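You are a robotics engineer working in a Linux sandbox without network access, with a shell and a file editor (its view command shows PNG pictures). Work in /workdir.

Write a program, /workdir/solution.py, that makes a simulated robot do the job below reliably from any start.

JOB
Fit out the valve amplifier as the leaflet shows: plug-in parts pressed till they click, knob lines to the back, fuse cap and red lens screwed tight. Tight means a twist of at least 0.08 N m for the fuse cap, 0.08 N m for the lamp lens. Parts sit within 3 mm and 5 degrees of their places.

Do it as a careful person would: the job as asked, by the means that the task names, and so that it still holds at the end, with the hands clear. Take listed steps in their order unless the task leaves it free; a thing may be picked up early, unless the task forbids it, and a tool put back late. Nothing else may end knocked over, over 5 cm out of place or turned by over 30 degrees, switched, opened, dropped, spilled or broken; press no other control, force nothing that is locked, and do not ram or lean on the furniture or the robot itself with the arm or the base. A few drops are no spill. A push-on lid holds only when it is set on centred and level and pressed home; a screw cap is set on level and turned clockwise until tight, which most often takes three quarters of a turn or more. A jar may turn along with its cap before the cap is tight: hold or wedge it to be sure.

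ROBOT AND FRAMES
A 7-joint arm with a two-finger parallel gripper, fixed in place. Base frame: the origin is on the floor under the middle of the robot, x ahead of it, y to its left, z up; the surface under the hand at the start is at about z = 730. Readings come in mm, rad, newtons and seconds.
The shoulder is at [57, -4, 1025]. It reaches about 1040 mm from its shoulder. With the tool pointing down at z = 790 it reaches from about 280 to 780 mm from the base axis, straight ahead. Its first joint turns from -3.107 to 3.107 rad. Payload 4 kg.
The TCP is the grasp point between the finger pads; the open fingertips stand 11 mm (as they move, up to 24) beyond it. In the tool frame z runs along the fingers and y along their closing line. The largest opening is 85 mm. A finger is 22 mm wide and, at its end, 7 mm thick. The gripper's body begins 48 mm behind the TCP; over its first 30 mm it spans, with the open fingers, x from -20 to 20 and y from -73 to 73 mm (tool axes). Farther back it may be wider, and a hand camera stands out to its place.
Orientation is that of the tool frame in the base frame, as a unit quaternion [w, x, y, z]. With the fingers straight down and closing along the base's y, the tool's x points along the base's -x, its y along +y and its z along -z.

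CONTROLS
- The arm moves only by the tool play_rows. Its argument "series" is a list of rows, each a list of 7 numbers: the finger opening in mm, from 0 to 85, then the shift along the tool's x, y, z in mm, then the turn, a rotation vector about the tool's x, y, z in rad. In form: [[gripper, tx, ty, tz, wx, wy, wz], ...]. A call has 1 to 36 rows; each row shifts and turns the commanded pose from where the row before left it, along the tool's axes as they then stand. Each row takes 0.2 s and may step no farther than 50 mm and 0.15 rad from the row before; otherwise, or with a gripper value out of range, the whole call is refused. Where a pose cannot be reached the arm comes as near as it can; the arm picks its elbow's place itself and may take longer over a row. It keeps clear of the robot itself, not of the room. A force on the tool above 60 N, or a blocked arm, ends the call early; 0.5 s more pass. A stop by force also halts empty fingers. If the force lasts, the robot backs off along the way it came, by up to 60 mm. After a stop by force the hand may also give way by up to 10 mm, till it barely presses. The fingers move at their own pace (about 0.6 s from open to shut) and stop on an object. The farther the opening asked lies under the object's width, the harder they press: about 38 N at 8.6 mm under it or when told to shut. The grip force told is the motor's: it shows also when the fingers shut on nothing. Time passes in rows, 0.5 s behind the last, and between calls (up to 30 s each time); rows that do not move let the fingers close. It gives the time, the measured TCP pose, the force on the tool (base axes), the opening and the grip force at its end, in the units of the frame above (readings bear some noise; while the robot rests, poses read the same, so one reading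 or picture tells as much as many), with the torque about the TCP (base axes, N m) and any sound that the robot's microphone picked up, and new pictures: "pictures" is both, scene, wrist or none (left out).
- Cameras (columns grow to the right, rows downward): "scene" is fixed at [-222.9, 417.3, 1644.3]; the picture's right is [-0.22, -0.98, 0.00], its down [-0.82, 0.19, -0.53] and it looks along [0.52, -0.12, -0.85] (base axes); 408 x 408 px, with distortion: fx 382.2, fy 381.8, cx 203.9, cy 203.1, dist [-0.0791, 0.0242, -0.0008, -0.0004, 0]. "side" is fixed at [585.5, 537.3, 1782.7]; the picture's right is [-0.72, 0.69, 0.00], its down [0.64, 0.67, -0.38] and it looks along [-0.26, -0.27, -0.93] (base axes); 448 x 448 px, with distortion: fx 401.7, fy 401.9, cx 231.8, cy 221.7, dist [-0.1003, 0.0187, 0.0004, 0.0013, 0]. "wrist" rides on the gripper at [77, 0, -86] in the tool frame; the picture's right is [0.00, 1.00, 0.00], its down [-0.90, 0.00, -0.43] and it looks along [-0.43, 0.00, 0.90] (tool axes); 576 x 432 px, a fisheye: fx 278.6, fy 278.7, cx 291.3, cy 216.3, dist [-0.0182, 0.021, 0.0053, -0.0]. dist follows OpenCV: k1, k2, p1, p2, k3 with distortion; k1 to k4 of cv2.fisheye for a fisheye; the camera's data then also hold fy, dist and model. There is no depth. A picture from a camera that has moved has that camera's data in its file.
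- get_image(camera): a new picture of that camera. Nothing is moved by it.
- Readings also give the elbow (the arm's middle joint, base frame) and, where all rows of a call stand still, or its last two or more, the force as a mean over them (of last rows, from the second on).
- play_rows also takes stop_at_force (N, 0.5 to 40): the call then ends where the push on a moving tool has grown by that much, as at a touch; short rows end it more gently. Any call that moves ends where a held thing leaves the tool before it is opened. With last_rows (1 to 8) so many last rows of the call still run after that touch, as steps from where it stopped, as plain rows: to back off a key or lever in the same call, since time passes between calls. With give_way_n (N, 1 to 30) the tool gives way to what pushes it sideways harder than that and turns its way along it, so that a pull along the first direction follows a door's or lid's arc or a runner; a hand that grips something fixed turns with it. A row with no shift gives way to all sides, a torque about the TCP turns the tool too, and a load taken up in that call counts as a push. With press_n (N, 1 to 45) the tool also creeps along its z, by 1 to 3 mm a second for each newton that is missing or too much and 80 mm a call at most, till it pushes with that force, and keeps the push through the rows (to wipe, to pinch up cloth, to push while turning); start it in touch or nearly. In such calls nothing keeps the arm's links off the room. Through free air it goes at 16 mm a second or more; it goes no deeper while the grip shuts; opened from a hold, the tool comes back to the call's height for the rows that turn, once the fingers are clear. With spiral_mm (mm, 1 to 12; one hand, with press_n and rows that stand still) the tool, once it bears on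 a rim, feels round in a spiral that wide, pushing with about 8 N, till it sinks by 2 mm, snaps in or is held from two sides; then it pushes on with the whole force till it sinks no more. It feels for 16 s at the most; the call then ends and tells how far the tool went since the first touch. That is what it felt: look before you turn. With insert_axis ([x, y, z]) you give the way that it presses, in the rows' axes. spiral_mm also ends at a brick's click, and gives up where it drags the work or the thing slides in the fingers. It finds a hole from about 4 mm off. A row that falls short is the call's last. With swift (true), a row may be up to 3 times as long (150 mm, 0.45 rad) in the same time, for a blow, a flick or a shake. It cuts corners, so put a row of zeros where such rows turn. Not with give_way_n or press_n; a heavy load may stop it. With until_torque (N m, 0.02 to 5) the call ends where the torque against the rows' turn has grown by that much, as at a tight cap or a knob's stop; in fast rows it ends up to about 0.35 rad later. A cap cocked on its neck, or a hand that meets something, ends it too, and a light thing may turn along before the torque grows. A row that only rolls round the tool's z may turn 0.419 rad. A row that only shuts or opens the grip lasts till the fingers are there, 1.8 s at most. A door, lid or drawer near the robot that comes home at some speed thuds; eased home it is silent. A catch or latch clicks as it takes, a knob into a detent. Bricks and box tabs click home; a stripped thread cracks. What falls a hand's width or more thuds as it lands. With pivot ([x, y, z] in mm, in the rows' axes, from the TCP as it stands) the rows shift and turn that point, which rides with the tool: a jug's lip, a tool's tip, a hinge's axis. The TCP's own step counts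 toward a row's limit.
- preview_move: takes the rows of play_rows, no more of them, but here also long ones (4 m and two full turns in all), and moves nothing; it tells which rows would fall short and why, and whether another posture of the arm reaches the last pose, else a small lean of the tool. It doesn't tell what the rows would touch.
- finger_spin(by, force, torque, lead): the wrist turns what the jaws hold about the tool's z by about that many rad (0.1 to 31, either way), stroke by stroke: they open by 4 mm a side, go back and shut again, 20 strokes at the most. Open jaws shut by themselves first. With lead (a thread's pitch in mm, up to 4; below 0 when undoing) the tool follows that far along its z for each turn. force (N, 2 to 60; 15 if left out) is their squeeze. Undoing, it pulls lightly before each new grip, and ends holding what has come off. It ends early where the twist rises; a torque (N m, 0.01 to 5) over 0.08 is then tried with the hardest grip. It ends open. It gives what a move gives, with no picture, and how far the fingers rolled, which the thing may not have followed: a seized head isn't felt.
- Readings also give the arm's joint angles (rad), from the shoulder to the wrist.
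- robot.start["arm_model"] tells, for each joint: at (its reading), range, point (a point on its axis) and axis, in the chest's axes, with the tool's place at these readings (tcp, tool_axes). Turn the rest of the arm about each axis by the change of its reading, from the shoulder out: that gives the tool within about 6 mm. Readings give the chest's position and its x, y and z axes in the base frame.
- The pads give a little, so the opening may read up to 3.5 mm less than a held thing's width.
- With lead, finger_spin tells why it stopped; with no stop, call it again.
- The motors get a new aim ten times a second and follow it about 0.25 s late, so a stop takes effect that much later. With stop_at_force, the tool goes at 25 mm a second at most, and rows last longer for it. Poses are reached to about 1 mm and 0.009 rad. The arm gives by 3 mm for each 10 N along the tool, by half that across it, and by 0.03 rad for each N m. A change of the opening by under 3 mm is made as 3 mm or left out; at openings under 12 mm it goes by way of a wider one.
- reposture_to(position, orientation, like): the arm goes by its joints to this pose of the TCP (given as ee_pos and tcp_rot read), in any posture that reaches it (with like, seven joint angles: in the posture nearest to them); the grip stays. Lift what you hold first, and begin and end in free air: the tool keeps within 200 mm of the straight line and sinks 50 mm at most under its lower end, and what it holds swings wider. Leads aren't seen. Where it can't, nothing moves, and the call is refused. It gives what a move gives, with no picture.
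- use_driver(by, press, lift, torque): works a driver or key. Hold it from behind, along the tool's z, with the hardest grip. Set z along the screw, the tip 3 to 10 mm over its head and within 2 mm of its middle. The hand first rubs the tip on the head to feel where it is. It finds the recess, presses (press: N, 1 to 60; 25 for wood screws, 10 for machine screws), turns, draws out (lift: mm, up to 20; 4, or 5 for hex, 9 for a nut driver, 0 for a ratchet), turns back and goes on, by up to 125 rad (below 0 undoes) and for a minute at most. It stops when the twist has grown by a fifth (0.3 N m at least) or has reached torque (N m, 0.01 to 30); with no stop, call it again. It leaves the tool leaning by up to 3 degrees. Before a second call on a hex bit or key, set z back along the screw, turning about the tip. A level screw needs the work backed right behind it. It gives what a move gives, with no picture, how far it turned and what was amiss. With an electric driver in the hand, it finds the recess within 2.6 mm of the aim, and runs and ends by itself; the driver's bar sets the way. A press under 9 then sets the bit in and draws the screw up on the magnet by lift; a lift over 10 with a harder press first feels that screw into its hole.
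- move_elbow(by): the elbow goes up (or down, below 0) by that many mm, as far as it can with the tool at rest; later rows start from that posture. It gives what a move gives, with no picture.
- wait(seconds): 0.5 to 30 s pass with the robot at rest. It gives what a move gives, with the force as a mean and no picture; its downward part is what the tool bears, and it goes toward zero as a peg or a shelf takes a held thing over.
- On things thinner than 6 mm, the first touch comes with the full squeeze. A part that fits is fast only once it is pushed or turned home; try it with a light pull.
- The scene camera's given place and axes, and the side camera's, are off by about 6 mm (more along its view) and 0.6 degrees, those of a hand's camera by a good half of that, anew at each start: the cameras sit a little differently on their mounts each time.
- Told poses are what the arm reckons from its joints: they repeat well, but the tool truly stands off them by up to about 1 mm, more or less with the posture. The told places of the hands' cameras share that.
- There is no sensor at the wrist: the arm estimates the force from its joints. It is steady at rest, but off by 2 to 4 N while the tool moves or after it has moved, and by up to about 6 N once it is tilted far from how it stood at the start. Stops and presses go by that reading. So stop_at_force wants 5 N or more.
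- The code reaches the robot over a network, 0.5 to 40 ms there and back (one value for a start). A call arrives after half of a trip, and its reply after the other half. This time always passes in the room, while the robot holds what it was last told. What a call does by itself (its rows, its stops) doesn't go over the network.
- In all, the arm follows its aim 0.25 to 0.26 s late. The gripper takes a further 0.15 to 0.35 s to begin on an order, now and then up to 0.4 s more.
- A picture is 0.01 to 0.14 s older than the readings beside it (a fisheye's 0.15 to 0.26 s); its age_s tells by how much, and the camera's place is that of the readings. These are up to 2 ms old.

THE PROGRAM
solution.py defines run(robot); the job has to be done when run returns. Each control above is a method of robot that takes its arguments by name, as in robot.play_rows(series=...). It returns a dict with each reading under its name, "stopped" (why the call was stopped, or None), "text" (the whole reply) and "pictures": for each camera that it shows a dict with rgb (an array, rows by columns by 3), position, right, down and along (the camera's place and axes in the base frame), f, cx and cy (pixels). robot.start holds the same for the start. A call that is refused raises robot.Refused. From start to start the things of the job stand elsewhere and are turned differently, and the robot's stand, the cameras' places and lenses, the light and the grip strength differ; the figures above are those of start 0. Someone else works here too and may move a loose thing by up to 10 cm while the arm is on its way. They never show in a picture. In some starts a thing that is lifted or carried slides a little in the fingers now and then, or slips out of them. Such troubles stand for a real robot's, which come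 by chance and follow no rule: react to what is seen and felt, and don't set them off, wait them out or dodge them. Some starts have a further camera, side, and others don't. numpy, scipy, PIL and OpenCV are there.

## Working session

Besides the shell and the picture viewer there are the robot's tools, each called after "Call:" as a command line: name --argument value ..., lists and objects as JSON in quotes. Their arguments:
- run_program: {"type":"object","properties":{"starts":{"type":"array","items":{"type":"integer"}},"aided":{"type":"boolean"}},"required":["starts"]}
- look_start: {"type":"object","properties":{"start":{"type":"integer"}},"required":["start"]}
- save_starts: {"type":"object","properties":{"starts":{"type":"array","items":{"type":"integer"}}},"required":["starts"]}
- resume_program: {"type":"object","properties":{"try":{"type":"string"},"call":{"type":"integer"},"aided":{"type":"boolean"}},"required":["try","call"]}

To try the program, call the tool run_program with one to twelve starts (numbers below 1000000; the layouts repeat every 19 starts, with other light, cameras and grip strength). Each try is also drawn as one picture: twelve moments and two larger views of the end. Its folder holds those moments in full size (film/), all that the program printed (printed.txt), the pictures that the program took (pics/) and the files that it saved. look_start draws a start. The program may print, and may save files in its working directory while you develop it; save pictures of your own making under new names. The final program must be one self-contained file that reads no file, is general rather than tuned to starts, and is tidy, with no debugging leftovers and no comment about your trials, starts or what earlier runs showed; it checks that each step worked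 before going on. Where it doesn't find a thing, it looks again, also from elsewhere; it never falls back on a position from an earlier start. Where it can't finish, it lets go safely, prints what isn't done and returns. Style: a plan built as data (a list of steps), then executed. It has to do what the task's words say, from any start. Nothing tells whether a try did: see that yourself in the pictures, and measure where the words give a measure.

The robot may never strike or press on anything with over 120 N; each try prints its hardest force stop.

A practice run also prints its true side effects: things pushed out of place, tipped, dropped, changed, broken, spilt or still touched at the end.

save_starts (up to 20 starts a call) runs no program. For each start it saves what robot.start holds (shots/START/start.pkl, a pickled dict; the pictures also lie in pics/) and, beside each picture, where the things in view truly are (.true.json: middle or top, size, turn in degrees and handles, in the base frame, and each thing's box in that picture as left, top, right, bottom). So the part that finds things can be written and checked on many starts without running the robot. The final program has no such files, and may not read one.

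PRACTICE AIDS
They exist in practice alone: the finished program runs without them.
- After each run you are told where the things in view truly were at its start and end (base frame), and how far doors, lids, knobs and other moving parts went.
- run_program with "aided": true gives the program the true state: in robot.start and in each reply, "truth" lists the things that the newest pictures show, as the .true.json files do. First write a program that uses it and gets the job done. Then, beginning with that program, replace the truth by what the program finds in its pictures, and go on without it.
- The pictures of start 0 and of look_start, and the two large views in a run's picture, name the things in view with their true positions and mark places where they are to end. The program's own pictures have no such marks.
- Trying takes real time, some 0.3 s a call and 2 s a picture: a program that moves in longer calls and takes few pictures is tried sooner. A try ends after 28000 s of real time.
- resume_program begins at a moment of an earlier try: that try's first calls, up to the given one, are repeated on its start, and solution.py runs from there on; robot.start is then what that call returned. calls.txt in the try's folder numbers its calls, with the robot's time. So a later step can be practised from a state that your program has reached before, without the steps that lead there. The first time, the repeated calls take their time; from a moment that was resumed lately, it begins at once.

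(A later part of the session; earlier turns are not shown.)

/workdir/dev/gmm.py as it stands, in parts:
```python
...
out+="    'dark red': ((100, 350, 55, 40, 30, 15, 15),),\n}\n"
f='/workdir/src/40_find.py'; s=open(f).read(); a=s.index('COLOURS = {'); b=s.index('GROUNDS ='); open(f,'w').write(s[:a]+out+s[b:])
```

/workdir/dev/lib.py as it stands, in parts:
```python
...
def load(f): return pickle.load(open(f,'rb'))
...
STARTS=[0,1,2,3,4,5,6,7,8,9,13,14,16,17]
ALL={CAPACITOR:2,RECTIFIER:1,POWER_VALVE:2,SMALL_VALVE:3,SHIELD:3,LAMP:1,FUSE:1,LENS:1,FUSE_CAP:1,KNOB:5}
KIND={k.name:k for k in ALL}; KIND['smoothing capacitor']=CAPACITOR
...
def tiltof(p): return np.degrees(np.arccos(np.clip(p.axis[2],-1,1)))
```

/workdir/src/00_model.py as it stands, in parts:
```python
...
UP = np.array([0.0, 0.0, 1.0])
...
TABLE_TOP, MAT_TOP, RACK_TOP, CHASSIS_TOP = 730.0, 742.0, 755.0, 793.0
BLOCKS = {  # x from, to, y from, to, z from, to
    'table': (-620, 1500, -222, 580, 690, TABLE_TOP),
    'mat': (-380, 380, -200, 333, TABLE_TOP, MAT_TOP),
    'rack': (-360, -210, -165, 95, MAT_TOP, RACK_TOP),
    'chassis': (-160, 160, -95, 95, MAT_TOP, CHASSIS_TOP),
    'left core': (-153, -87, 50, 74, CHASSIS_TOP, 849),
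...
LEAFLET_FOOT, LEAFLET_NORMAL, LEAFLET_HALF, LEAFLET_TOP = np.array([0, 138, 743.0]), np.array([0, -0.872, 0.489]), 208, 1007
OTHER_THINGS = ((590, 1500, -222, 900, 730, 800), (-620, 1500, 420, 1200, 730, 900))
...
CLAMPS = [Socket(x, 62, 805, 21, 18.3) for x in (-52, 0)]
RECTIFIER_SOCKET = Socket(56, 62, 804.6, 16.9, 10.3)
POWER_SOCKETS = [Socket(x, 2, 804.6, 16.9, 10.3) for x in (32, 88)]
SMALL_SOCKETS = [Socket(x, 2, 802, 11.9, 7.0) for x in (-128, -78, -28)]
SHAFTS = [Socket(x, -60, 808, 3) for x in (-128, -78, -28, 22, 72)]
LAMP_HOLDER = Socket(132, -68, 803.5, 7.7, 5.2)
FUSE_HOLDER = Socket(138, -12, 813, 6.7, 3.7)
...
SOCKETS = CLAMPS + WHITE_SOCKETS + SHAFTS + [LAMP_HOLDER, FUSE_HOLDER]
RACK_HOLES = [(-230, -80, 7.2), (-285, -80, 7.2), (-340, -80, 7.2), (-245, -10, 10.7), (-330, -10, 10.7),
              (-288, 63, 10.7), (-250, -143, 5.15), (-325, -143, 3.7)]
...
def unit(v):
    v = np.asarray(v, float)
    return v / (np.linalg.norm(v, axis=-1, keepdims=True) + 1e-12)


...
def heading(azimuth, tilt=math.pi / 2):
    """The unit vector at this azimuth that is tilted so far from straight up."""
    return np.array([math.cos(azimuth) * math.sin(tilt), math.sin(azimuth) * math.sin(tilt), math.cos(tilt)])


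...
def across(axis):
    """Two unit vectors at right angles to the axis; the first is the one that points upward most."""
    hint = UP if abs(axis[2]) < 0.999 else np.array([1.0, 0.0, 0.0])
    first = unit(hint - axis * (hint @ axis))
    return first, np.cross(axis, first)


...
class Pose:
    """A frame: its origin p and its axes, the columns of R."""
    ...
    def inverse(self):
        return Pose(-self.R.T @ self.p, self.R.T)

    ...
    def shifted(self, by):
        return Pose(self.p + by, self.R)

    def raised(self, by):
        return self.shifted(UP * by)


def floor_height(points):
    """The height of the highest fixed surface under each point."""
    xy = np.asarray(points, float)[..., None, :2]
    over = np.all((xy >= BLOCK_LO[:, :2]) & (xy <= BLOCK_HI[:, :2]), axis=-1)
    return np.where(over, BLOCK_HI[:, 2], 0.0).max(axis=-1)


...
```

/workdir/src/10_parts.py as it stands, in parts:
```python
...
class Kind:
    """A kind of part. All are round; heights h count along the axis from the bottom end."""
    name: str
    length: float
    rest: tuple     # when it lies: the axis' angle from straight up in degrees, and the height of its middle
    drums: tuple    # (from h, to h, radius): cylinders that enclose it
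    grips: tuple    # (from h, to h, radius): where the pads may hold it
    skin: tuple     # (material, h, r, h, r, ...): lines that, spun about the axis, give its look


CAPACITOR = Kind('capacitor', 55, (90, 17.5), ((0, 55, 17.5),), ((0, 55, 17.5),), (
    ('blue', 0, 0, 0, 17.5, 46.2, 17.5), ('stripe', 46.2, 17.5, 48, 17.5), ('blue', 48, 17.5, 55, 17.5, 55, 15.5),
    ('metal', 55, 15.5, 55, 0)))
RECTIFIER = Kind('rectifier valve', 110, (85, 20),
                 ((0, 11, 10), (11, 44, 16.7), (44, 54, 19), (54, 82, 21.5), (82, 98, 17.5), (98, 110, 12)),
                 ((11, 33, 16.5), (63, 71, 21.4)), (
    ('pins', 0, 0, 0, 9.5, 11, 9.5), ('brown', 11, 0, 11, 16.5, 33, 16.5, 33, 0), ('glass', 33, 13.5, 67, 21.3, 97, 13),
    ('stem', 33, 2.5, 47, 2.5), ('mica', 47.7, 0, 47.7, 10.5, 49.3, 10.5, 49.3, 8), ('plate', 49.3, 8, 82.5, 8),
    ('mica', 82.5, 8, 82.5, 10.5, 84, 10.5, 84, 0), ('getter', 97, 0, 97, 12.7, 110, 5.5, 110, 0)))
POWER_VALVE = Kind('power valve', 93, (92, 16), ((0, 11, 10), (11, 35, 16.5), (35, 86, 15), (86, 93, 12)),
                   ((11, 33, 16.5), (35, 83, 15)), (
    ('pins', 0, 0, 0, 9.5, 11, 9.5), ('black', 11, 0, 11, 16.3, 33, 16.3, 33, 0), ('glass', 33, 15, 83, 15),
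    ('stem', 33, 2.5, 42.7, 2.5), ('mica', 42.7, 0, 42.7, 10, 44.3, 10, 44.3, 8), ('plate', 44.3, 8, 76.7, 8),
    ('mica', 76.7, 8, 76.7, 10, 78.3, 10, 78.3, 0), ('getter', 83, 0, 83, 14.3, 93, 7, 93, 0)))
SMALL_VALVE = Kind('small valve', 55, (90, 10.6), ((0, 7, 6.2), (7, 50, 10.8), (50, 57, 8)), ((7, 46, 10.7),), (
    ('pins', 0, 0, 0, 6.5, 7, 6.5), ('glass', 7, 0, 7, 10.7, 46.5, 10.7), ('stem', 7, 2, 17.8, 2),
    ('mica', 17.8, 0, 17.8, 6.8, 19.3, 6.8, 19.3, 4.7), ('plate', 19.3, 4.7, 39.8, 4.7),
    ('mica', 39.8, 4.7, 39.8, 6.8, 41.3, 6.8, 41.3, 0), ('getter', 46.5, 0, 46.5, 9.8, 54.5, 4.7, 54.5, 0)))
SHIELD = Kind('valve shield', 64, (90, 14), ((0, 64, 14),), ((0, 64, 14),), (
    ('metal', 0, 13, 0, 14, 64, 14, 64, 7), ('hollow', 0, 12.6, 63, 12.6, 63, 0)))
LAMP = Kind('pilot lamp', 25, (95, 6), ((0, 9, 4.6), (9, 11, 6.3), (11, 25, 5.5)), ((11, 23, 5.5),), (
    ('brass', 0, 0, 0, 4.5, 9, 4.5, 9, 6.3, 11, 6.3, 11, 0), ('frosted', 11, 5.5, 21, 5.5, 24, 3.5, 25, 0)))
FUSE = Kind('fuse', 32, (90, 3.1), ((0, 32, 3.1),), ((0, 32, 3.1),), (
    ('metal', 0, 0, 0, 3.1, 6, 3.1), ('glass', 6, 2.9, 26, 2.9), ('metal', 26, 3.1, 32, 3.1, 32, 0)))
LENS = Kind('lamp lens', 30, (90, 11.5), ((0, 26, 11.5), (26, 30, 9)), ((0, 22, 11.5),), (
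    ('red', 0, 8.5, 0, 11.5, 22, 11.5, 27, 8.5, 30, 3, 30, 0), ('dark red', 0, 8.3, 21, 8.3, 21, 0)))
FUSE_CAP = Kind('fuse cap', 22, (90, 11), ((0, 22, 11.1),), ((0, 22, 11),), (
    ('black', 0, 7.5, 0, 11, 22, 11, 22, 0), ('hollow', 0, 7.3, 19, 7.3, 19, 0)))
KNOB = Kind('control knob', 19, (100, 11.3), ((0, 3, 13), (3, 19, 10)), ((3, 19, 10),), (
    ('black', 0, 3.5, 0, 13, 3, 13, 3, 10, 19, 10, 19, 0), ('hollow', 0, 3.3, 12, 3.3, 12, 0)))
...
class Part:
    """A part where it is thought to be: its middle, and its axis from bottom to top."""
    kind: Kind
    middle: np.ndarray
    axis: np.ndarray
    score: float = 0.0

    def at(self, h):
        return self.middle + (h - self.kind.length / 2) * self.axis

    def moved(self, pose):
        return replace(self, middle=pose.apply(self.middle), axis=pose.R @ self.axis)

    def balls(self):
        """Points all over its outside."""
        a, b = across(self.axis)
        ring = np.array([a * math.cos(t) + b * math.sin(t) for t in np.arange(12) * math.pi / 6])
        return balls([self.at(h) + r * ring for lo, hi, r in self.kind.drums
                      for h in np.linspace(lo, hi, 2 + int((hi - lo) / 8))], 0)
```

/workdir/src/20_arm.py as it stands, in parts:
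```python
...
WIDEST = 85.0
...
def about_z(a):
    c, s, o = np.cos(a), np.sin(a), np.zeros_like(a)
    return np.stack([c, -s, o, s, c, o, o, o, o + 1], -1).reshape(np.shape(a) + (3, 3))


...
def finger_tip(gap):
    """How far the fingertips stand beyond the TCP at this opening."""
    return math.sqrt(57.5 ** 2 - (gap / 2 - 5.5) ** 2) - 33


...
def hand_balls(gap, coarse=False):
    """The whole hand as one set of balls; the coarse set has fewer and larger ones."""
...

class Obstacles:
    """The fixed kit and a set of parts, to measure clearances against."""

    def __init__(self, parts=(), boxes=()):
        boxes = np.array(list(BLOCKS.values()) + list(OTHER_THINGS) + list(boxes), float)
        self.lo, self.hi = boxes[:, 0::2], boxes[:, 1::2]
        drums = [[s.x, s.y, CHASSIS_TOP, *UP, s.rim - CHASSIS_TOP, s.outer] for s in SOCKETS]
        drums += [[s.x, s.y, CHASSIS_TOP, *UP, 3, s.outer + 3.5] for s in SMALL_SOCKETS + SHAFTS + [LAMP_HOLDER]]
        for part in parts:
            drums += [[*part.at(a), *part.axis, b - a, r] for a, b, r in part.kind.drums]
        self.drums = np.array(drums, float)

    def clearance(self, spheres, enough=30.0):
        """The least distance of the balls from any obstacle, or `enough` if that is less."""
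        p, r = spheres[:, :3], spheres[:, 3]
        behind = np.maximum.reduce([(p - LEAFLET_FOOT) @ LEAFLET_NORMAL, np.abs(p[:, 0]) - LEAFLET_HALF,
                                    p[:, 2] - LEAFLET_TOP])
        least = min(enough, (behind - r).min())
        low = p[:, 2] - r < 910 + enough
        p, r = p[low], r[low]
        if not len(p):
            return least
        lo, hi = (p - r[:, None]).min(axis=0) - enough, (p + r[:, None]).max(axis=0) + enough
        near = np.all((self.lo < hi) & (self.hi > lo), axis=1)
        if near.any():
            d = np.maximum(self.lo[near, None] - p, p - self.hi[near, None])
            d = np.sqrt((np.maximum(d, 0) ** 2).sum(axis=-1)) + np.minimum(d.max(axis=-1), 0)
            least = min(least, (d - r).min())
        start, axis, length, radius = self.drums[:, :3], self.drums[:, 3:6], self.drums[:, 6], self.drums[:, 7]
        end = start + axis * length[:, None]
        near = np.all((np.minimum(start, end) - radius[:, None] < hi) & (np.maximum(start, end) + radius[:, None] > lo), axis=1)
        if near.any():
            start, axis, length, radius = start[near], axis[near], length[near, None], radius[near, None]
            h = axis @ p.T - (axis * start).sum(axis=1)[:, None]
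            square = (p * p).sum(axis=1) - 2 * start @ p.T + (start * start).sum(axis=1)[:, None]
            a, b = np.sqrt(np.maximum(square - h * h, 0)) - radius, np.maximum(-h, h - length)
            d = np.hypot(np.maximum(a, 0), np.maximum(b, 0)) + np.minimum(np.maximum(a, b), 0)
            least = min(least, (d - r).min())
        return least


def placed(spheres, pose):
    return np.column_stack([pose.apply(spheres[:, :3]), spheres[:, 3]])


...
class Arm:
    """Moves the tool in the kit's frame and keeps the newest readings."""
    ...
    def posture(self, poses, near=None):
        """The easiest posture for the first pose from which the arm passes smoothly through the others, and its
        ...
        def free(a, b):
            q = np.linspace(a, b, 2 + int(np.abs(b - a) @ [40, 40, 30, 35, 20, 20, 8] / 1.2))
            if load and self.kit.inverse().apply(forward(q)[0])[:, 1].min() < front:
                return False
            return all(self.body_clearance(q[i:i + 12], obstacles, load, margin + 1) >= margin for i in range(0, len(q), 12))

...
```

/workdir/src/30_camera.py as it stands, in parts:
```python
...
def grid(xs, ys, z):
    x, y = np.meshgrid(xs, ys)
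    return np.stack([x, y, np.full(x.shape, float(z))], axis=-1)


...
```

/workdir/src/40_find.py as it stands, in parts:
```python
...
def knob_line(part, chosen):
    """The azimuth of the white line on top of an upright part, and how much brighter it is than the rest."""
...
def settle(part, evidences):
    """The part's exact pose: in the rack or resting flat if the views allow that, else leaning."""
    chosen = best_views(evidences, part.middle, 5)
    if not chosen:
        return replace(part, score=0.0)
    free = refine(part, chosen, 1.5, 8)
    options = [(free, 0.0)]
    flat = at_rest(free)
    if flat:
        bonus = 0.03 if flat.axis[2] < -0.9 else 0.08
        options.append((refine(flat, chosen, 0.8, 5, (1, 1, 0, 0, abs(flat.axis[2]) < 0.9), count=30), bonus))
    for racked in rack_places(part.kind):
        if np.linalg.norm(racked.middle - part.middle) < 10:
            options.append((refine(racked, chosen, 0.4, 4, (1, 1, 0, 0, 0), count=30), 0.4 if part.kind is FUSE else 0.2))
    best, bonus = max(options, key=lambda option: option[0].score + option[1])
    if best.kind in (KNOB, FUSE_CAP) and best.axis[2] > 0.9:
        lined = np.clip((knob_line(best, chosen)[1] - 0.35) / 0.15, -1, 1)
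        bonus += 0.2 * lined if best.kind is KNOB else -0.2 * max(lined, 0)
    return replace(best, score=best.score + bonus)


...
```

```bash
cd /workdir && export OMP_NUM_THREADS=1 && cat > src/50_plan.py <<'E'


# ---------------------------------------------------------------- planning how to hold and move a part

SPIN_STROKE = 1.3
REGRASP_COST = 2.5


@dataclass(frozen=True, eq=False)
class Hold:
    """A way to hold a kind. The tool's pose is given in the part's frame, whose origin is its middle and whose z is
    its axis; the hand is on the side of +x. Holds of one family differ only by a shift."""
    tool: Pose
    width: float
    family: tuple
    cost: float                  # how insecure it is
    push_cost: float = math.inf  # how badly it suits setting the part in

    def part(self, kind):
        """The held part, in the tool's frame."""
        return Part(kind, np.zeros(3), UP).moved(self.tool.inverse())


def side_holds(kind, low, high, radius):
    """Holds across the part, with the pads on the stretch from low to high."""
    tip, hs = finger_tip(2 * radius), np.arange(low, high, 0.5)
    hand = hand_balls(round(2 * radius))
    pads = (hand[:, 3] == 0) & (np.abs(hand[:, 1]) < radius + 0.6)
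    body = Obstacles([Part(kind, np.zeros(3), UP)], kit=False)
    wider = Obstacles([Part(replace(kind, drums=[d for d in kind.drums if d[2] > radius + 0.5]), np.zeros(3), UP)], kit=False)
    for degrees, side in itertools.product((0, 10, 20, 30, 36, 42, 48, 55, 63, 72, 81, 90, 105, 120, 128, 136, 144), (1, -1)):
        s, c = math.sin(math.radians(degrees)), math.cos(math.radians(degrees))
        x, z = side * np.array([c, 0, -s]), np.array([-s, 0, -c])
        deep = 11 * abs(c) + min(12, kind.length / 3) * s
        reaches = {deep} | {r for r in (kind.rest[1] - 2, kind.rest[1] - 4, 9, 6, 3.5) if 3 < r < deep - 1 and degrees > 25}
        for reach, h in itertools.product(reaches if degrees or side > 0 else (), np.arange(low - 8, high + 6, 2.0 if kind.length < 40 else 4.0)):
            end = np.array([11 * abs(c) - reach, 0, h])
            offset = hs[:, None] * UP - end
            touching = hs[(np.abs(offset @ x) < 11.01) & (offset @ z < 0) & (offset @ z > -36)]
            tool = Pose(end - z * tip - UP * kind.length / 2, np.column_stack([x, np.cross(z, x), z]))
            if len(touching) < 10 or body.clearance(placed(hand[hand[:, 3] > 0], tool)) < 2.5 or wider.clearance(placed(hand[pads], tool)) < 0.9:
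                continue
            cost = 14 / len(touching) + 2 / reach + abs(touching.mean() - kind.length / 2) / 70
            yield Hold(tool, 2 * radius, (degrees, side), cost, touching.mean() / 45 + 0.3 * (side < 0) + degrees / 200)


def end_holds(kind):
    """Holds with the pads on the part's two ends."""
    radius = kind.rest[1]
    for side, reach in itertools.product((1, -1), (radius - 2, radius - 4) if kind.length < 70 else ()):
        x, z = np.array([0.0, side, 0.0]), np.array([-1.0, 0.0, 0.0])
        if reach > 2.5:
            tool = Pose(z * (min(reach, 11) - finger_tip(kind.length)), np.column_stack([x, np.cross(z, x), z]))
            yield Hold(tool, kind.length, ('ends', side), 1.8 + 2 / reach)


@functools.lru_cache(maxsize=None)
def holds(kind):
    return [hold for grip in kind.grips for hold in side_holds(kind, *grip)] + list(end_holds(kind))


@dataclass(frozen=True, eq=False)
class Contact:
    """Where the hand takes or leaves a part, how wide it is open then, and the free places nearby at which it
    is without the part and with it."""
    pose: Pose
    opening: float
    cost: float
    empty: Pose = None
    laden: Pose = None


class Site:
    """A part in one pose among others, and the ways in which the hand can get at it there. With a sweep, the hand
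    must be able to turn clockwise by that much."""

    def __init__(self, arm, part, others, sweep=0.0):
        self.arm, self.part, self.sweep = arm, part, sweep
        others = [other for other in others if np.linalg.norm(other.middle - part.middle) < 420]
        self.floor = min(part.balls()[:, 2].min(), float(floor_height(part.middle))) + 2.5
        self.walls, self.around = Obstacles(others, above=self.floor), Obstacles(others)
        self.itself = Obstacles([part], kit=False)
        upright = abs(part.axis[2]) > 0.75
        self.rolls = range(0, 360, 15) if upright else (0, 12, -12, 24, -24, 38, -38)
        self.roll_cost = 0 if upright else 1 / 70
        self.efforts, self.contacts, self.best_contacts = {}, {}, {}

    def pose(self, hold, roll):
        a = across(self.part.axis)[0] if self.part.line is None else heading(self.part.line)
        frame = np.column_stack([a, np.cross(self.part.axis, a), self.part.axis])
        return Pose(self.part.middle, frame @ about_z(math.radians(roll))) @ hold.tool

    def swept(self, pose):
        return [pose @ Pose(np.zeros(3), about_z(a)) for a in np.linspace(0, self.sweep, 6 if self.sweep else 1)]

    def effort(self, hold, roll):
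        """How awkward the arm's posture is for holds of this family."""
        key = hold.family, roll
        if key not in self.efforts:
            pose = self.pose(hold, roll)
            high_enough = pose.p[2] - 300 * pose.R[2, 2] > TABLE_TOP + 50
            self.efforts[key] = 0.6 * self.arm.posture([pose.raised(50), *self.swept(pose)])[1] + abs(roll) * self.roll_cost if high_enough else math.inf
        return self.efforts[key]

    def contact(self, hold, roll):
        """The contact for this hold and roll, its ways not yet checked; None if the hand has no room."""
        if (hold, roll) not in self.contacts:
            self.contacts[hold, roll] = self.fit_hand(hold, roll) if np.isfinite(self.effort(hold, roll)) else None
        return self.contacts[hold, roll]

    def fit_hand(self, hold, roll):
        pose = self.pose(hold, roll)
        shut = placed(hand_balls(round(hold.width)), pose)
        lowest = (shut[:, 2] - shut[:, 3]).min() - self.floor + 2.5
        if lowest < -30 or (lowest < 1 and self.floor < TABLE_TOP + 5 and self.part.middle[1] > -200):
            return None
        ground = self.around.clearance(shut, 5)
        options = []
        for extra in (12, 9) if self.sweep else (18, 12, 8, 5) if ground > 0.9 else ():
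            opening = min(max(hold.width + extra, 16), WIDEST)
            room = min(self.walls.clearance(placed(hand_balls(round(opening)), p), 8) for p in self.swept(pose))
            if room > 0.9 and ground > 0.9:
                cost = self.effort(hold, roll) + 0.7 / ground + 2 / min(room, ground + 3) + 3.5 / (opening - hold.width)
                options.append(Contact(pose, opening, cost))
            if room > 6:
                break
        return min(options, key=lambda contact: contact.cost, default=None)

    def best_contact(self, hold):
        if hold not in self.best_contacts:
            best = None
            for roll in sorted(self.rolls, key=lambda roll: self.effort(hold, roll)):
                if self.effort(hold, roll) + 0.7 > (best.cost if best else 99):
                    break
                best = min(filter(None, (best, self.contact(hold, roll))), key=lambda contact: contact.cost, default=None)
            self.best_contacts[hold] = best
        return self.best_contacts[hold]

    def way_out(self, pose, gap, direction, load=()):
        """The nearest place along the direction at which hand and load are well clear, if the way there is free."""
        for distance in range(0, 150, 6):
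            there = pose.shifted(direction * distance)
            obstacles = [self.around] if load else [self.around, self.itself]
            if min(o.clearance(placed(hand_balls(gap), there), 2) for o in obstacles) < 0.4:
                return None
            whole = placed(np.vstack([hand_balls(gap, coarse=True), *load]), there)
            if distance > 20 and min(o.clearance(whole, 14) for o in obstacles) > 13:
                return there
        return None

    def with_ways(self, contact, hold):
        """The contact with its ways in and out, or None if it has none."""
        pose, part = contact.pose, self.part
        sunk = part.axis[2] > 0.7 and part.balls()[:, 2].min() < floor_height(part.middle) - 3
        laden = self.way_out(pose, round(hold.width), part.axis if sunk else UP, [hold.part(part.kind).balls()])
        for direction in (UP, -pose.R[:, 2], unit(UP - pose.R[:, 2])) if laden else ():
            empty = self.way_out(pose, round(contact.opening), direction)
            if empty and np.isfinite(self.arm.posture([empty, pose, laden])[1]):
                return replace(contact, empty=empty, laden=laden)
        return None


@dataclass(frozen=True, eq=False)
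class Move:
    """Takes a part from one pose to another in a single hold."""
    part: Part
    goal: Part
    hold: Hold
    take: Contact
    leave: Contact
    cost: float


def plan_move(source, target, usable, limit=12.0):
    """The best move between two sites that costs less than the limit. `usable` lists (cost, hold), cheapest first."""
    paired = source.part.line is not None and target.part.line is not None
    queue, order = [], itertools.count()
    for cost, hold in [*usable, (math.inf, None)]:
        while queue and queue[0][0] < cost + 2.2:
            total, _, best, take, leave = heapq.heappop(queue)
            take = source.with_ways(take, best)
            leave = take and target.with_ways(leave, best)
            if leave:
                return Move(source.part, target.part, best, take, leave, total)
        if cost + 1.5 > limit and not queue:
            break
        if hold is None or not any(np.isfinite(target.effort(hold, roll)) for roll in target.rolls):
            continue
        for roll in source.rolls if paired else (None,):
            take = source.contact(hold, roll) if paired else source.best_contact(hold)
            leave = take and (target.contact(hold, roll) if paired else target.best_contact(hold))
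            if leave and cost + take.cost + leave.cost < limit:
                heapq.heappush(queue, (cost + take.cost + leave.cost, next(order), hold, take, leave))
    return None


def free_places(arm, part, others, count=5):
    """Poses in which the part can be put down with room around it, the best first."""
    kind = part.kind
    spots = grid(np.arange(-340, 341, 20), np.arange(-150, 91, 20), 0).reshape(-1, 3)
    spots[:, 2] = floor_height(spots)
    ring = np.array([heading(a) for a in np.arange(8) * math.pi / 4]) * (kind.length / 2 + 6)
    level = np.all(floor_height(spots[:, None] + ring) == spots[:, 2:], axis=1) & (spots[:, 2] < CHASSIS_TOP)
    holes = np.linalg.norm(spots[:, None, :2] - np.array(RACK_HOLES)[:, :2], axis=-1).min(axis=1)
    spots = spots[level & (holes > (20 if kind.length > 50 else 30))]
    room = np.array([Obstacles(others, above=spot[2] + 1).clearance(balls(spot + 8 * UP, 0), 110) for spot in spots]) - kind.length / 2
    cost = (25 / np.maximum(room, 1) + np.linalg.norm(spots - part.middle, axis=1) / 600
            + np.abs(np.linalg.norm((spots - arm.shoulder)[:, :2], axis=1) - 490) / 250 + 0.3 * (spots[:, 1] < -140))
    cost[room < 12] = np.inf
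    for _ in range(count):
        if not np.isfinite(cost).any():
            break
        spot = spots[cost.argmin()]
        cost[np.linalg.norm(spots - spot, axis=1) < 55] = np.inf
        if kind.stands:
            yield Part(kind, spot + UP * kind.length / 2, UP)
        inward = math.atan2(*(arm.shoulder - spot)[1::-1])
        for a in (1.2, -1.2, 0.6, -0.6, 1.8, -1.8, 0, 2.5, -2.5):
            yield Part(kind, spot + UP * kind.rest[1], heading(inward + a, math.radians(kind.rest[0])))


def plan_fitting(arm, part, seat, others):
    """The moves, at most three, that bring a loose part to its seat, the others staying where they are."""
    kind = part.kind
    carrying = sorted(((hold.cost, hold) for hold in holds(kind)), key=lambda pair: pair[0])
    setting = sorted(((hold.cost + hold.push_cost, hold) for hold in holds(kind)
                      if hold.push_cost < 9 and hold.family[0] <= (0 if seat.threaded else 90)), key=lambda pair: pair[0])
    source, target = Site(arm, part, others), Site(arm, seat.part, others, SPIN_STROKE * seat.threaded)
    direct = plan_move(source, target, setting)
    best, limit = ([direct], direct.cost) if direct else (None, 24.0)
    if limit < 6.5:
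        return best
    carrying = [(cost, hold) for cost, hold in carrying if source.best_contact(hold)]
    stages, finishes = [Site(arm, place, others) for place in free_places(arm, part, others)], []
    for stage in stages if carrying else ():
        last = plan_move(stage, target, setting, min(8.0, limit - 2))
        first = last and plan_move(source, stage, carrying)
        if first and max(first.cost, last.cost) + 1.5 < limit:
            best, limit = [first, last], max(first.cost, last.cost) + 1.5
            if limit < 7.5:
                break
        if last:
            finishes.append((stage, last))
    if best:
        return best
    for stage in stages if carrying else ():
        first = plan_move(source, stage, carrying)
        for later, last in finishes[:2] if first else ():
            second = plan_move(stage, later, sorted(((hold.cost, hold) for hold in holds(kind)), key=lambda pair: pair[0]))
            if second:
                return [first, second, last]
    return None
E
cat > src/15_seats.py <<'E'


@dataclass(frozen=True, eq=False)
class Seat:
    """Where a part belongs: the height of its bottom when it is home and when it may first touch, and the push
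    that it needs."""
    name: str
    kind: Kind
    socket: Socket
    home: float
    entry: float
    push: float
    threaded: bool = False

    @property
    def part(self):
        middle = np.array([self.socket.x, self.socket.y, self.home + self.kind.length / 2])
        return Part(self.kind, middle, UP, line=math.pi / 2 if self.kind is KNOB else None)


def seats():
    """All seats, in the leaflet's order."""
    table = (('capacitor', CAPACITOR, CLAMPS, 793, 805, 25), ('rectifier valve', RECTIFIER, [RECTIFIER_SOCKET], 794.5, 805, 25),
             ('power valve', POWER_VALVE, POWER_SOCKETS, 794.5, 805, 25), ('small valve', SMALL_VALVE, SMALL_SOCKETS, 795, 802, 18),
             ('shield', SHIELD, SMALL_SOCKETS, 794, 852, 18), ('pilot lamp', LAMP, [LAMP_HOLDER], 794.5, 803.5, 14),
             ('fuse', FUSE, [FUSE_HOLDER], 793, 813, 14), ('lamp lens', LENS, [LAMP_HOLDER], 798, 820, 6, True),
             ('fuse cap', FUSE_CAP, [FUSE_HOLDER], 807, 826, 6, True), ('knob', KNOB, SHAFTS, 795.5, 808, 18))
    return [Seat(f'{name} {i + 1}' if len(sockets) > 1 else name, kind, socket, *rest)
            for name, kind, sockets, *rest in table for i, socket in enumerate(sockets)]
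E
python - <<'E'
f='/workdir/src/10_parts.py'; s=open(f).read()
s=s.replace("spun about the axis, give its look\n","""spun about the axis, give its look

    @property
    def stands(self):
        \"\"\"Whether it stands safely on its bottom.\"\"\"
        return self.drums[0][2] > self.length / 5
""")
s=s.replace("    score: float = 0.0\n","    score: float = 0.0\n    line: float = None  # the azimuth of an upright knob's line\n")
s=s.replace("its middle, and its axis from bottom to top.","its middle, its axis from bottom to top, and how well it fits the pictures.")
open(f,'w').write(s)
f='/workdir/src/20_arm.py'; s=open(f).read()
a=s.index('class Obstacles:'); b=s.index('def placed(')
s=s[:a]+'''class Obstacles:
    """Parts and further boxes, and what of the fixed kit rises above a height, to measure clearances against."""

    def __init__(self, parts=(), boxes=(), above=0.0):
        boxes = np.array([box for box in (*BLOCKS.values(), *OTHER_THINGS, *boxes) if box[5] > above], float).reshape(-1, 6)
        self.lo, self.hi = boxes[:, 0::2], boxes[:, 1::2]
        self.leaflet = above < LEAFLET_TOP
        drums = [[s.x, s.y, CHASSIS_TOP, *UP, s.rim - CHASSIS_TOP, s.outer] for s in SOCKETS if s.rim > above]
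        drums += [[s.x, s.y, CHASSIS_TOP, *UP, 3, s.outer + 3.5] for s in SMALL_SOCKETS + SHAFTS + [LAMP_HOLDER] if s.rim > above]
        drums += [[*part.at(a), *part.axis, b - a, r] for part in parts for a, b, r in part.kind.drums]
        self.drums = np.array(drums, float).reshape(-1, 8)
        ends = self.drums[:, :3], self.drums[:, :3] + self.drums[:, 3:6] * self.drums[:, 6:7]
        bulge = self.drums[:, 7:] * np.sqrt(np.maximum(1 - self.drums[:, 3:6] ** 2, 0))
        self.drum_lo, self.drum_hi = np.minimum(*ends) - bulge, np.maximum(*ends) + bulge

    def clearance(self, spheres, enough=30.0):
        """The least distance of the balls from any obstacle, or `enough` if that is less."""
        p, r = np.ascontiguousarray(spheres[:, :3].T), spheres[:, 3]
        least = enough
        if self.leaflet:
            behind = np.maximum(LEAFLET_NORMAL @ p - LEAFLET_NORMAL @ LEAFLET_FOOT, np.maximum(np.abs(p[0]) - LEAFLET_HALF, p[2] - LEAFLET_TOP))
            least = min(least, (behind - r).min())
        p_lo, p_hi = p - r - enough, p + r + enough
        lo, hi = p_lo.min(axis=1), p_hi.max(axis=1)

        def near(lows, highs):
            for i in np.flatnonzero(np.all((lows < hi) & (highs > lo), axis=1)):
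                j = np.flatnonzero(p_lo[2] < highs[i, 2])
                yield i, p[:, j], r[j]

        for i, q, radius in near(self.lo, self.hi):
            d = np.maximum(self.lo[i, :, None] - q, q - self.hi[i, :, None])
            least = min(least, (np.sqrt((np.maximum(d, 0) ** 2).sum(axis=0)) + np.minimum(d.max(axis=0), 0) - radius).min())
        for i, q, radius in near(self.drum_lo, self.drum_hi):
            q = q - self.drums[i, :3, None]
            h = self.drums[i, 3:6] @ q
            a, b = np.sqrt(np.maximum((q * q).sum(axis=0) - h * h, 0)) - self.drums[i, 7], np.maximum(-h, h - self.drums[i, 6])
            least = min(least, (np.hypot(np.maximum(a, 0), np.maximum(b, 0)) + np.minimum(np.maximum(a, b), 0) - radius).min())
        return least


'''+s[b:]
open(f,'w').write(s)
f='/workdir/src/50_plan.py'; s=open(f).read()
s=s.replace("kit=False","above=math.inf"); open(f,'w').write(s)
f='/workdir/src/40_find.py'; s=open(f).read()
s=s.replace("""        lined = np.clip((knob_line(best, chosen)[1] - 0.35) / 0.15, -1, 1)
        bonus += 0.2 * lined if best.kind is KNOB else -0.2 * max(lined, 0)
""","""        line, contrast = knob_line(best, chosen)
        lined = np.clip((contrast - 0.35) / 0.15, -1, 1)
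        bonus += 0.2 * lined if best.kind is KNOB else -0.2 * max(lined, 0)
        best = replace(best, line=line if best.kind is KNOB and best.axis[2] > 0.9999 else None)
""")
open(f,'w').write(s)
E
cat > dev/tplan.py <<'E'
exec(open('/workdir/dev/lib.py').read())
from multiprocessing import Pool
class R: start={}
def inventory(s):
    F=sorted([Part(KIND[o[0]],o[1],o[2],o[3],line=np.random.default_rng(int(abs(o[1][0]*10))).uniform(0,6.28) if o[0]=='control knob' else None) for o in load(f'data/f{s}.pkl')],key=lambda p:-p.score)
    return [p for k in ALL for p in [q for q in F if q.kind is k][:ALL[k]]]
def desc(m): return '%s/%.1f'%(m.hold.family[0] if m.hold.family[0]=='ends' else m.hold.family[0]*m.hold.family[1],m.cost)
def one(s):
    arm=Arm(R); arm.kit=Pose(*load(f'data/s{s}.pkl')['kit']); loose=inventory(s); done=[]; out='%d:'%s; T=time.time()
    for seat in seats():
        t0=time.time(); c=[p for p in loose if p.kind is seat.kind]
        if not c: out+=' | none'; done.append(seat.part); continue
        for p in c:
            mv=plan_fitting(arm,p,seat,[q for q in loose if q is not p]+done)
            if mv: break
        out+=' | '+seat.kind.name.split()[-1][:4]+' '+('>'.join(desc(m) for m in mv) if mv else 'FAIL %d,%d,%d t%d'%(*p.middle,tiltof(p)))+(' (%ds)'%(time.time()-t0) if time.time()-t0>4 else '')
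        loose.remove(p); done.append(seat.part)
    return out+' T%d'%(time.time()-T)
if __name__=='__main__':
    t0=time.time(); print([(k.name,len(holds(k))) for k in ALL],time.time()-t0)
    with Pool(2) as P:
        for o in P.imap(one,[int(a) for a in sys.argv[1:]] or STARTS): print(o,flush=True)
E
sleep 60; cat /tmp/tfind.txt
```

```text
== 0: 20 found, 3.5+24.2 s
== 1: 20 found, 3.5+26.2 s
== 2: 20 found, 3.1+21.5 s
  off lamp lens [ 372.69 -158.37  753.07] e [ 4.28 -0.38  0.43] tilt 90/89 sc 1.15
== 3: 20 found, 2.7+21.2 s
== 4: 21 found, 2.5+26.4 s | X valve s -46,139,769 0.46
== 5: 20 found, 2.4+24.9 s
== 6: 20 found, 3.3+25.9 s
== 7: 20 found, 3.2+29.2 s
== 8: 20 found, 3.2+23.1 s
== 9: 21 found, 3.2+25.1 s | X small v 574,204,755 0.40
== 13: 20 found, 2.8+21.9 s
== 14: 20 found, 2.5+23.1 s
== 16: 20 found, 2.8+25.3 s
== 17: 20 found, 2.6+24.4 s
capacitor 28 med|e| [0.64 0.63 0.65 0.  ] score 1.1 1.29
rectifier valve 14 med|e| [1.   0.98 0.19 0.  ] score 0.73 0.87
power valve 28 med|e| [0.66 0.59 0.22 0.  ] score 0.82 0.95
small valve 42 med|e| [0.65 0.68 0.45 0.  ] score 0.43 0.89
valve shield 42 med|e| [0.65 0.54 0.2  0.  ] score 0.53 1.25
pilot lamp 14 med|e| [0.63 0.77 0.22 0.  ] score 0.7 1.14
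fuse 14 med|e| [0.69 1.   0.2  0.  ] score 0.52 0.66
lamp lens 14 med|e| [0.5  0.57 0.36 0.  ] score 1.09 1.18
fuse cap 14 med|e| [0.54 0.61 0.2  0.  ] score 1.02 1.24
control knob 30 med|e| [0.67 0.61 0.35 0.  ] score 1.13 1.38
```

```bash
cd /workdir && export OMP_NUM_THREADS=1 && time timeout 550 python dev/tplan.py 4 5
```

```text
[('capacitor', 2002), ('rectifier valve', 917), ('power valve', 2430), ('small valve', 1928), ('valve shield', 2872), ('pilot lamp', 220), ('fuse', 2183), ('lamp lens', 2333), ('fuse cap', 1847), ('control knob', 302)] 4.7292091846466064
4: | capa 36/3.1 | capa -72/4.1 | valv 10/4.0 | valv 36/3.7 | valv FAIL -183,16,758 t91 (7s) | valv 36/3.4 | valv 55/6.5 | valv -81/4.1 | shie -81/3.9 | shie 81/4.6 (15s) | shie 55/3.5 | lamp 48/6.4 | fuse 0/3.2 (4s) | lens 0/2.5 | cap 0/2.8 | knob 0/2.2 | knob 0/2.2 | knob 0/2.2 | knob 0/2.2 | knob 0/2.2 T39
5: | capa 36/3.5 | capa -72/4.0 | valv 72/5.0 | valv 42/3.8 | valv 36/3.8 | valv -81/4.0 (4s) | valv -81/4.7 | valv -72/4.9 (14s) | shie 55/3.5 | shie 36/3.6 | shie 30/3.5 | lamp FAIL -386,-91,736 t94 | fuse 0/3.2 (4s) | lens 0/2.5 | cap 120/2.6>-72/2.7>0/2.8 | knob 0/2.2 | knob 0/2.2 | knob 0/2.2 | knob 0/2.2 | knob 0/2.2 T44
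real	0m49.504s
user	1m28.113s
sys	0m0.123s
```

```bash
cd /workdir && export OMP_NUM_THREADS=1 && cp -r src /workdir/data/src_bak1 && time timeout 570 python dev/tplan.py 0 1 2 3 6 7 8 9 13 14 16 17 | sed 's/ | knob 0\/2\.[0-9]//g; s/| fuse 0\/3.[0-9]\( (.s)\)\?//'
```

```text
[('capacitor', 2002), ('rectifier valve', 917), ('power valve', 2430), ('small valve', 1928), ('valve shield', 2872), ('pilot lamp', 220), ('fuse', 2183), ('lamp lens', 2333), ('fuse cap', 1847), ('control knob', 302)] 5.438900947570801
0: | capa 105/2.6>36/3.2 | capa -63/3.6 | valv 48/4.3 | valv 105/2.7>42/3.6 | valv FAIL -182,5,758 t91 (10s) | valv -81/4.3 (4s) | valv 55/4.1 (6s) | valv 42/3.7 | shie 72/3.8 | shie 10/4.0 | shie -72/2.2>30/3.5 (28s) | lamp 30/4.1  | lens -72/2.8>0/2.5 | cap 0/2.8 T70
1: | capa -72/4.5 | capa 36/3.3 | valv -63/4.5 | valv 81/4.4 | valv 36/3.7 | valv -81/5.5 | valv 30/3.2 | valv -81/4.4 (4s) | shie -81/4.2 (6s) | shie 90/2.2>42/3.5 (25s) | shie 72/3.9 | lamp FAIL -184,-2,748 t94  | lens -72/2.7>0/2.5 | cap 0/2.8 T54
2: | capa 55/4.8 | capa 48/4.3 (5s) | valv -63/4.5 | valv -72/4.2 | valv 36/3.7 | valv 30/3.0 | valv -72/4.0 | valv 48/3.7 | shie 36/3.2 | shie 42/3.6 | shie 42/3.5 | lamp 105/3.5>30/4.2  | lens -72/2.5>0/2.5 | cap 0/2.8 T25
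3: | capa 55/3.7 | capa -81/2.4>36/3.0 (4s) | valv -63/4.4 | valv 63/4.1 | valv 42/3.7 | valv 63/3.6 | valv 55/3.6 | valv 42/3.5 | shie -81/4.7 (11s) | shie -72/3.9 | shie 48/3.4 | lamp 30/4.2  | lens 0/2.5 | cap 0/2.8 T27
6: | capa -72/4.5 | capa 42/3.3 | valv -63/4.4 | valv 63/4.0 | valv 63/3.9 | valv ends/4.1>63/3.5 (7s) | valv 55/3.7 | valv -72/5.3 (11s) | shie -90/5.2 (4s) | shie 42/3.6 | shie 42/3.7 | lamp -81/4.3  | lens 0/2.5 | cap 0/2.8 T37
7: | capa 90/2.3>36/3.2 | capa -81/2.2>36/3.0 | valv -63/4.5 | valv -81/4.6 | valv 36/3.7 | valv 48/4.8 (4s) | valv 30/3.2 | valv 36/3.6 | shie -81/3.8 | shie 55/4.3 (5s) | shie -81/4.6 (5s) | lamp 30/4.1  | lens 0/2.5 | cap 0/2.8 T29
8: | capa 55/3.7 | capa 36/3.2 | valv -63/4.5 | valv 42/3.6 | valv 36/3.5 | valv 36/3.5 | valv -81/5.5 (5s) | valv 36/3.6 | shie 63/3.7 | shie 42/3.6 | shie 42/3.6 | lamp 30/4.0  | lens 0/2.5 | cap 0/2.8 T25
9: | capa -81/6.3 (7s) | capa -105/3.2>30/3.2 | valv 72/5.2 | valv 36/3.8 | valv 36/3.7 | valv 30/3.5 | valv 30/3.4 | valv 36/3.6 | shie 36/3.2 | shie 36/4.1 (4s) | shie 48/3.4 | lamp 105/3.6>48/4.8  | lens -72/2.7>0/2.5 | cap 0/2.8 T26
13: | capa 55/3.4 | capa -81/5.1 | valv 63/5.2 | valv -81/4.3 | valv 36/3.7 | valv -81/5.7 | valv ends/4.2>48/3.4 (15s) | valv ends/4.1>48/3.6 (4s) | shie 36/3.8 | shie 42/3.6 | shie 120/2.5>48/3.5 (5s) | lamp 30/4.1  | lens -72/2.7>0/2.5 (5s) | cap 0/2.8 T48
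14: | capa -90/3.5>36/3.0 (8s) | capa FAIL 481,204,747 t90 | valv -63/4.5 | valv 36/3.7 | valv 63/3.8 | valv -81/5.3 (6s) | valv 42/3.4 | valv -120/4.9>48/3.6 (6s) | shie -81/3.9 | shie 42/3.6 | shie 48/3.4 | lamp FAIL -384,-146,742 t179  | lens -72/3.0>0/2.5 | cap 0/2.8 T34
16: | capa 55/4.7 (7s) | capa 128/1.8>36/3.2 | valv 42/4.6 | valv -72/4.1 | valv 36/3.7 | valv 72/3.8 | valv 48/5.6 (8s) | valv 36/3.6 | shie 63/3.3 | shie 63/4.6 (7s) | shie 30/3.5 | lamp 36/4.6  | lens 0/2.5 | cap -72/5.1>0/2.8 T40
17: | capa 120/2.6>55/3.4 | capa -72/4.4 | valv -90/6.1 | valv -81/4.3 | valv 36/3.7 | valv 63/3.6 | valv 55/3.7 | valv 0/3.2 | shie 55/3.5 | shie 63/4.1 | shie 120/2.6>48/3.5 (12s) | lamp 36/5.4  | lens 0/2.5 | cap 0/2.8 T30
real	3m54.228s
user	7m33.035s
sys	0m0.318s
```

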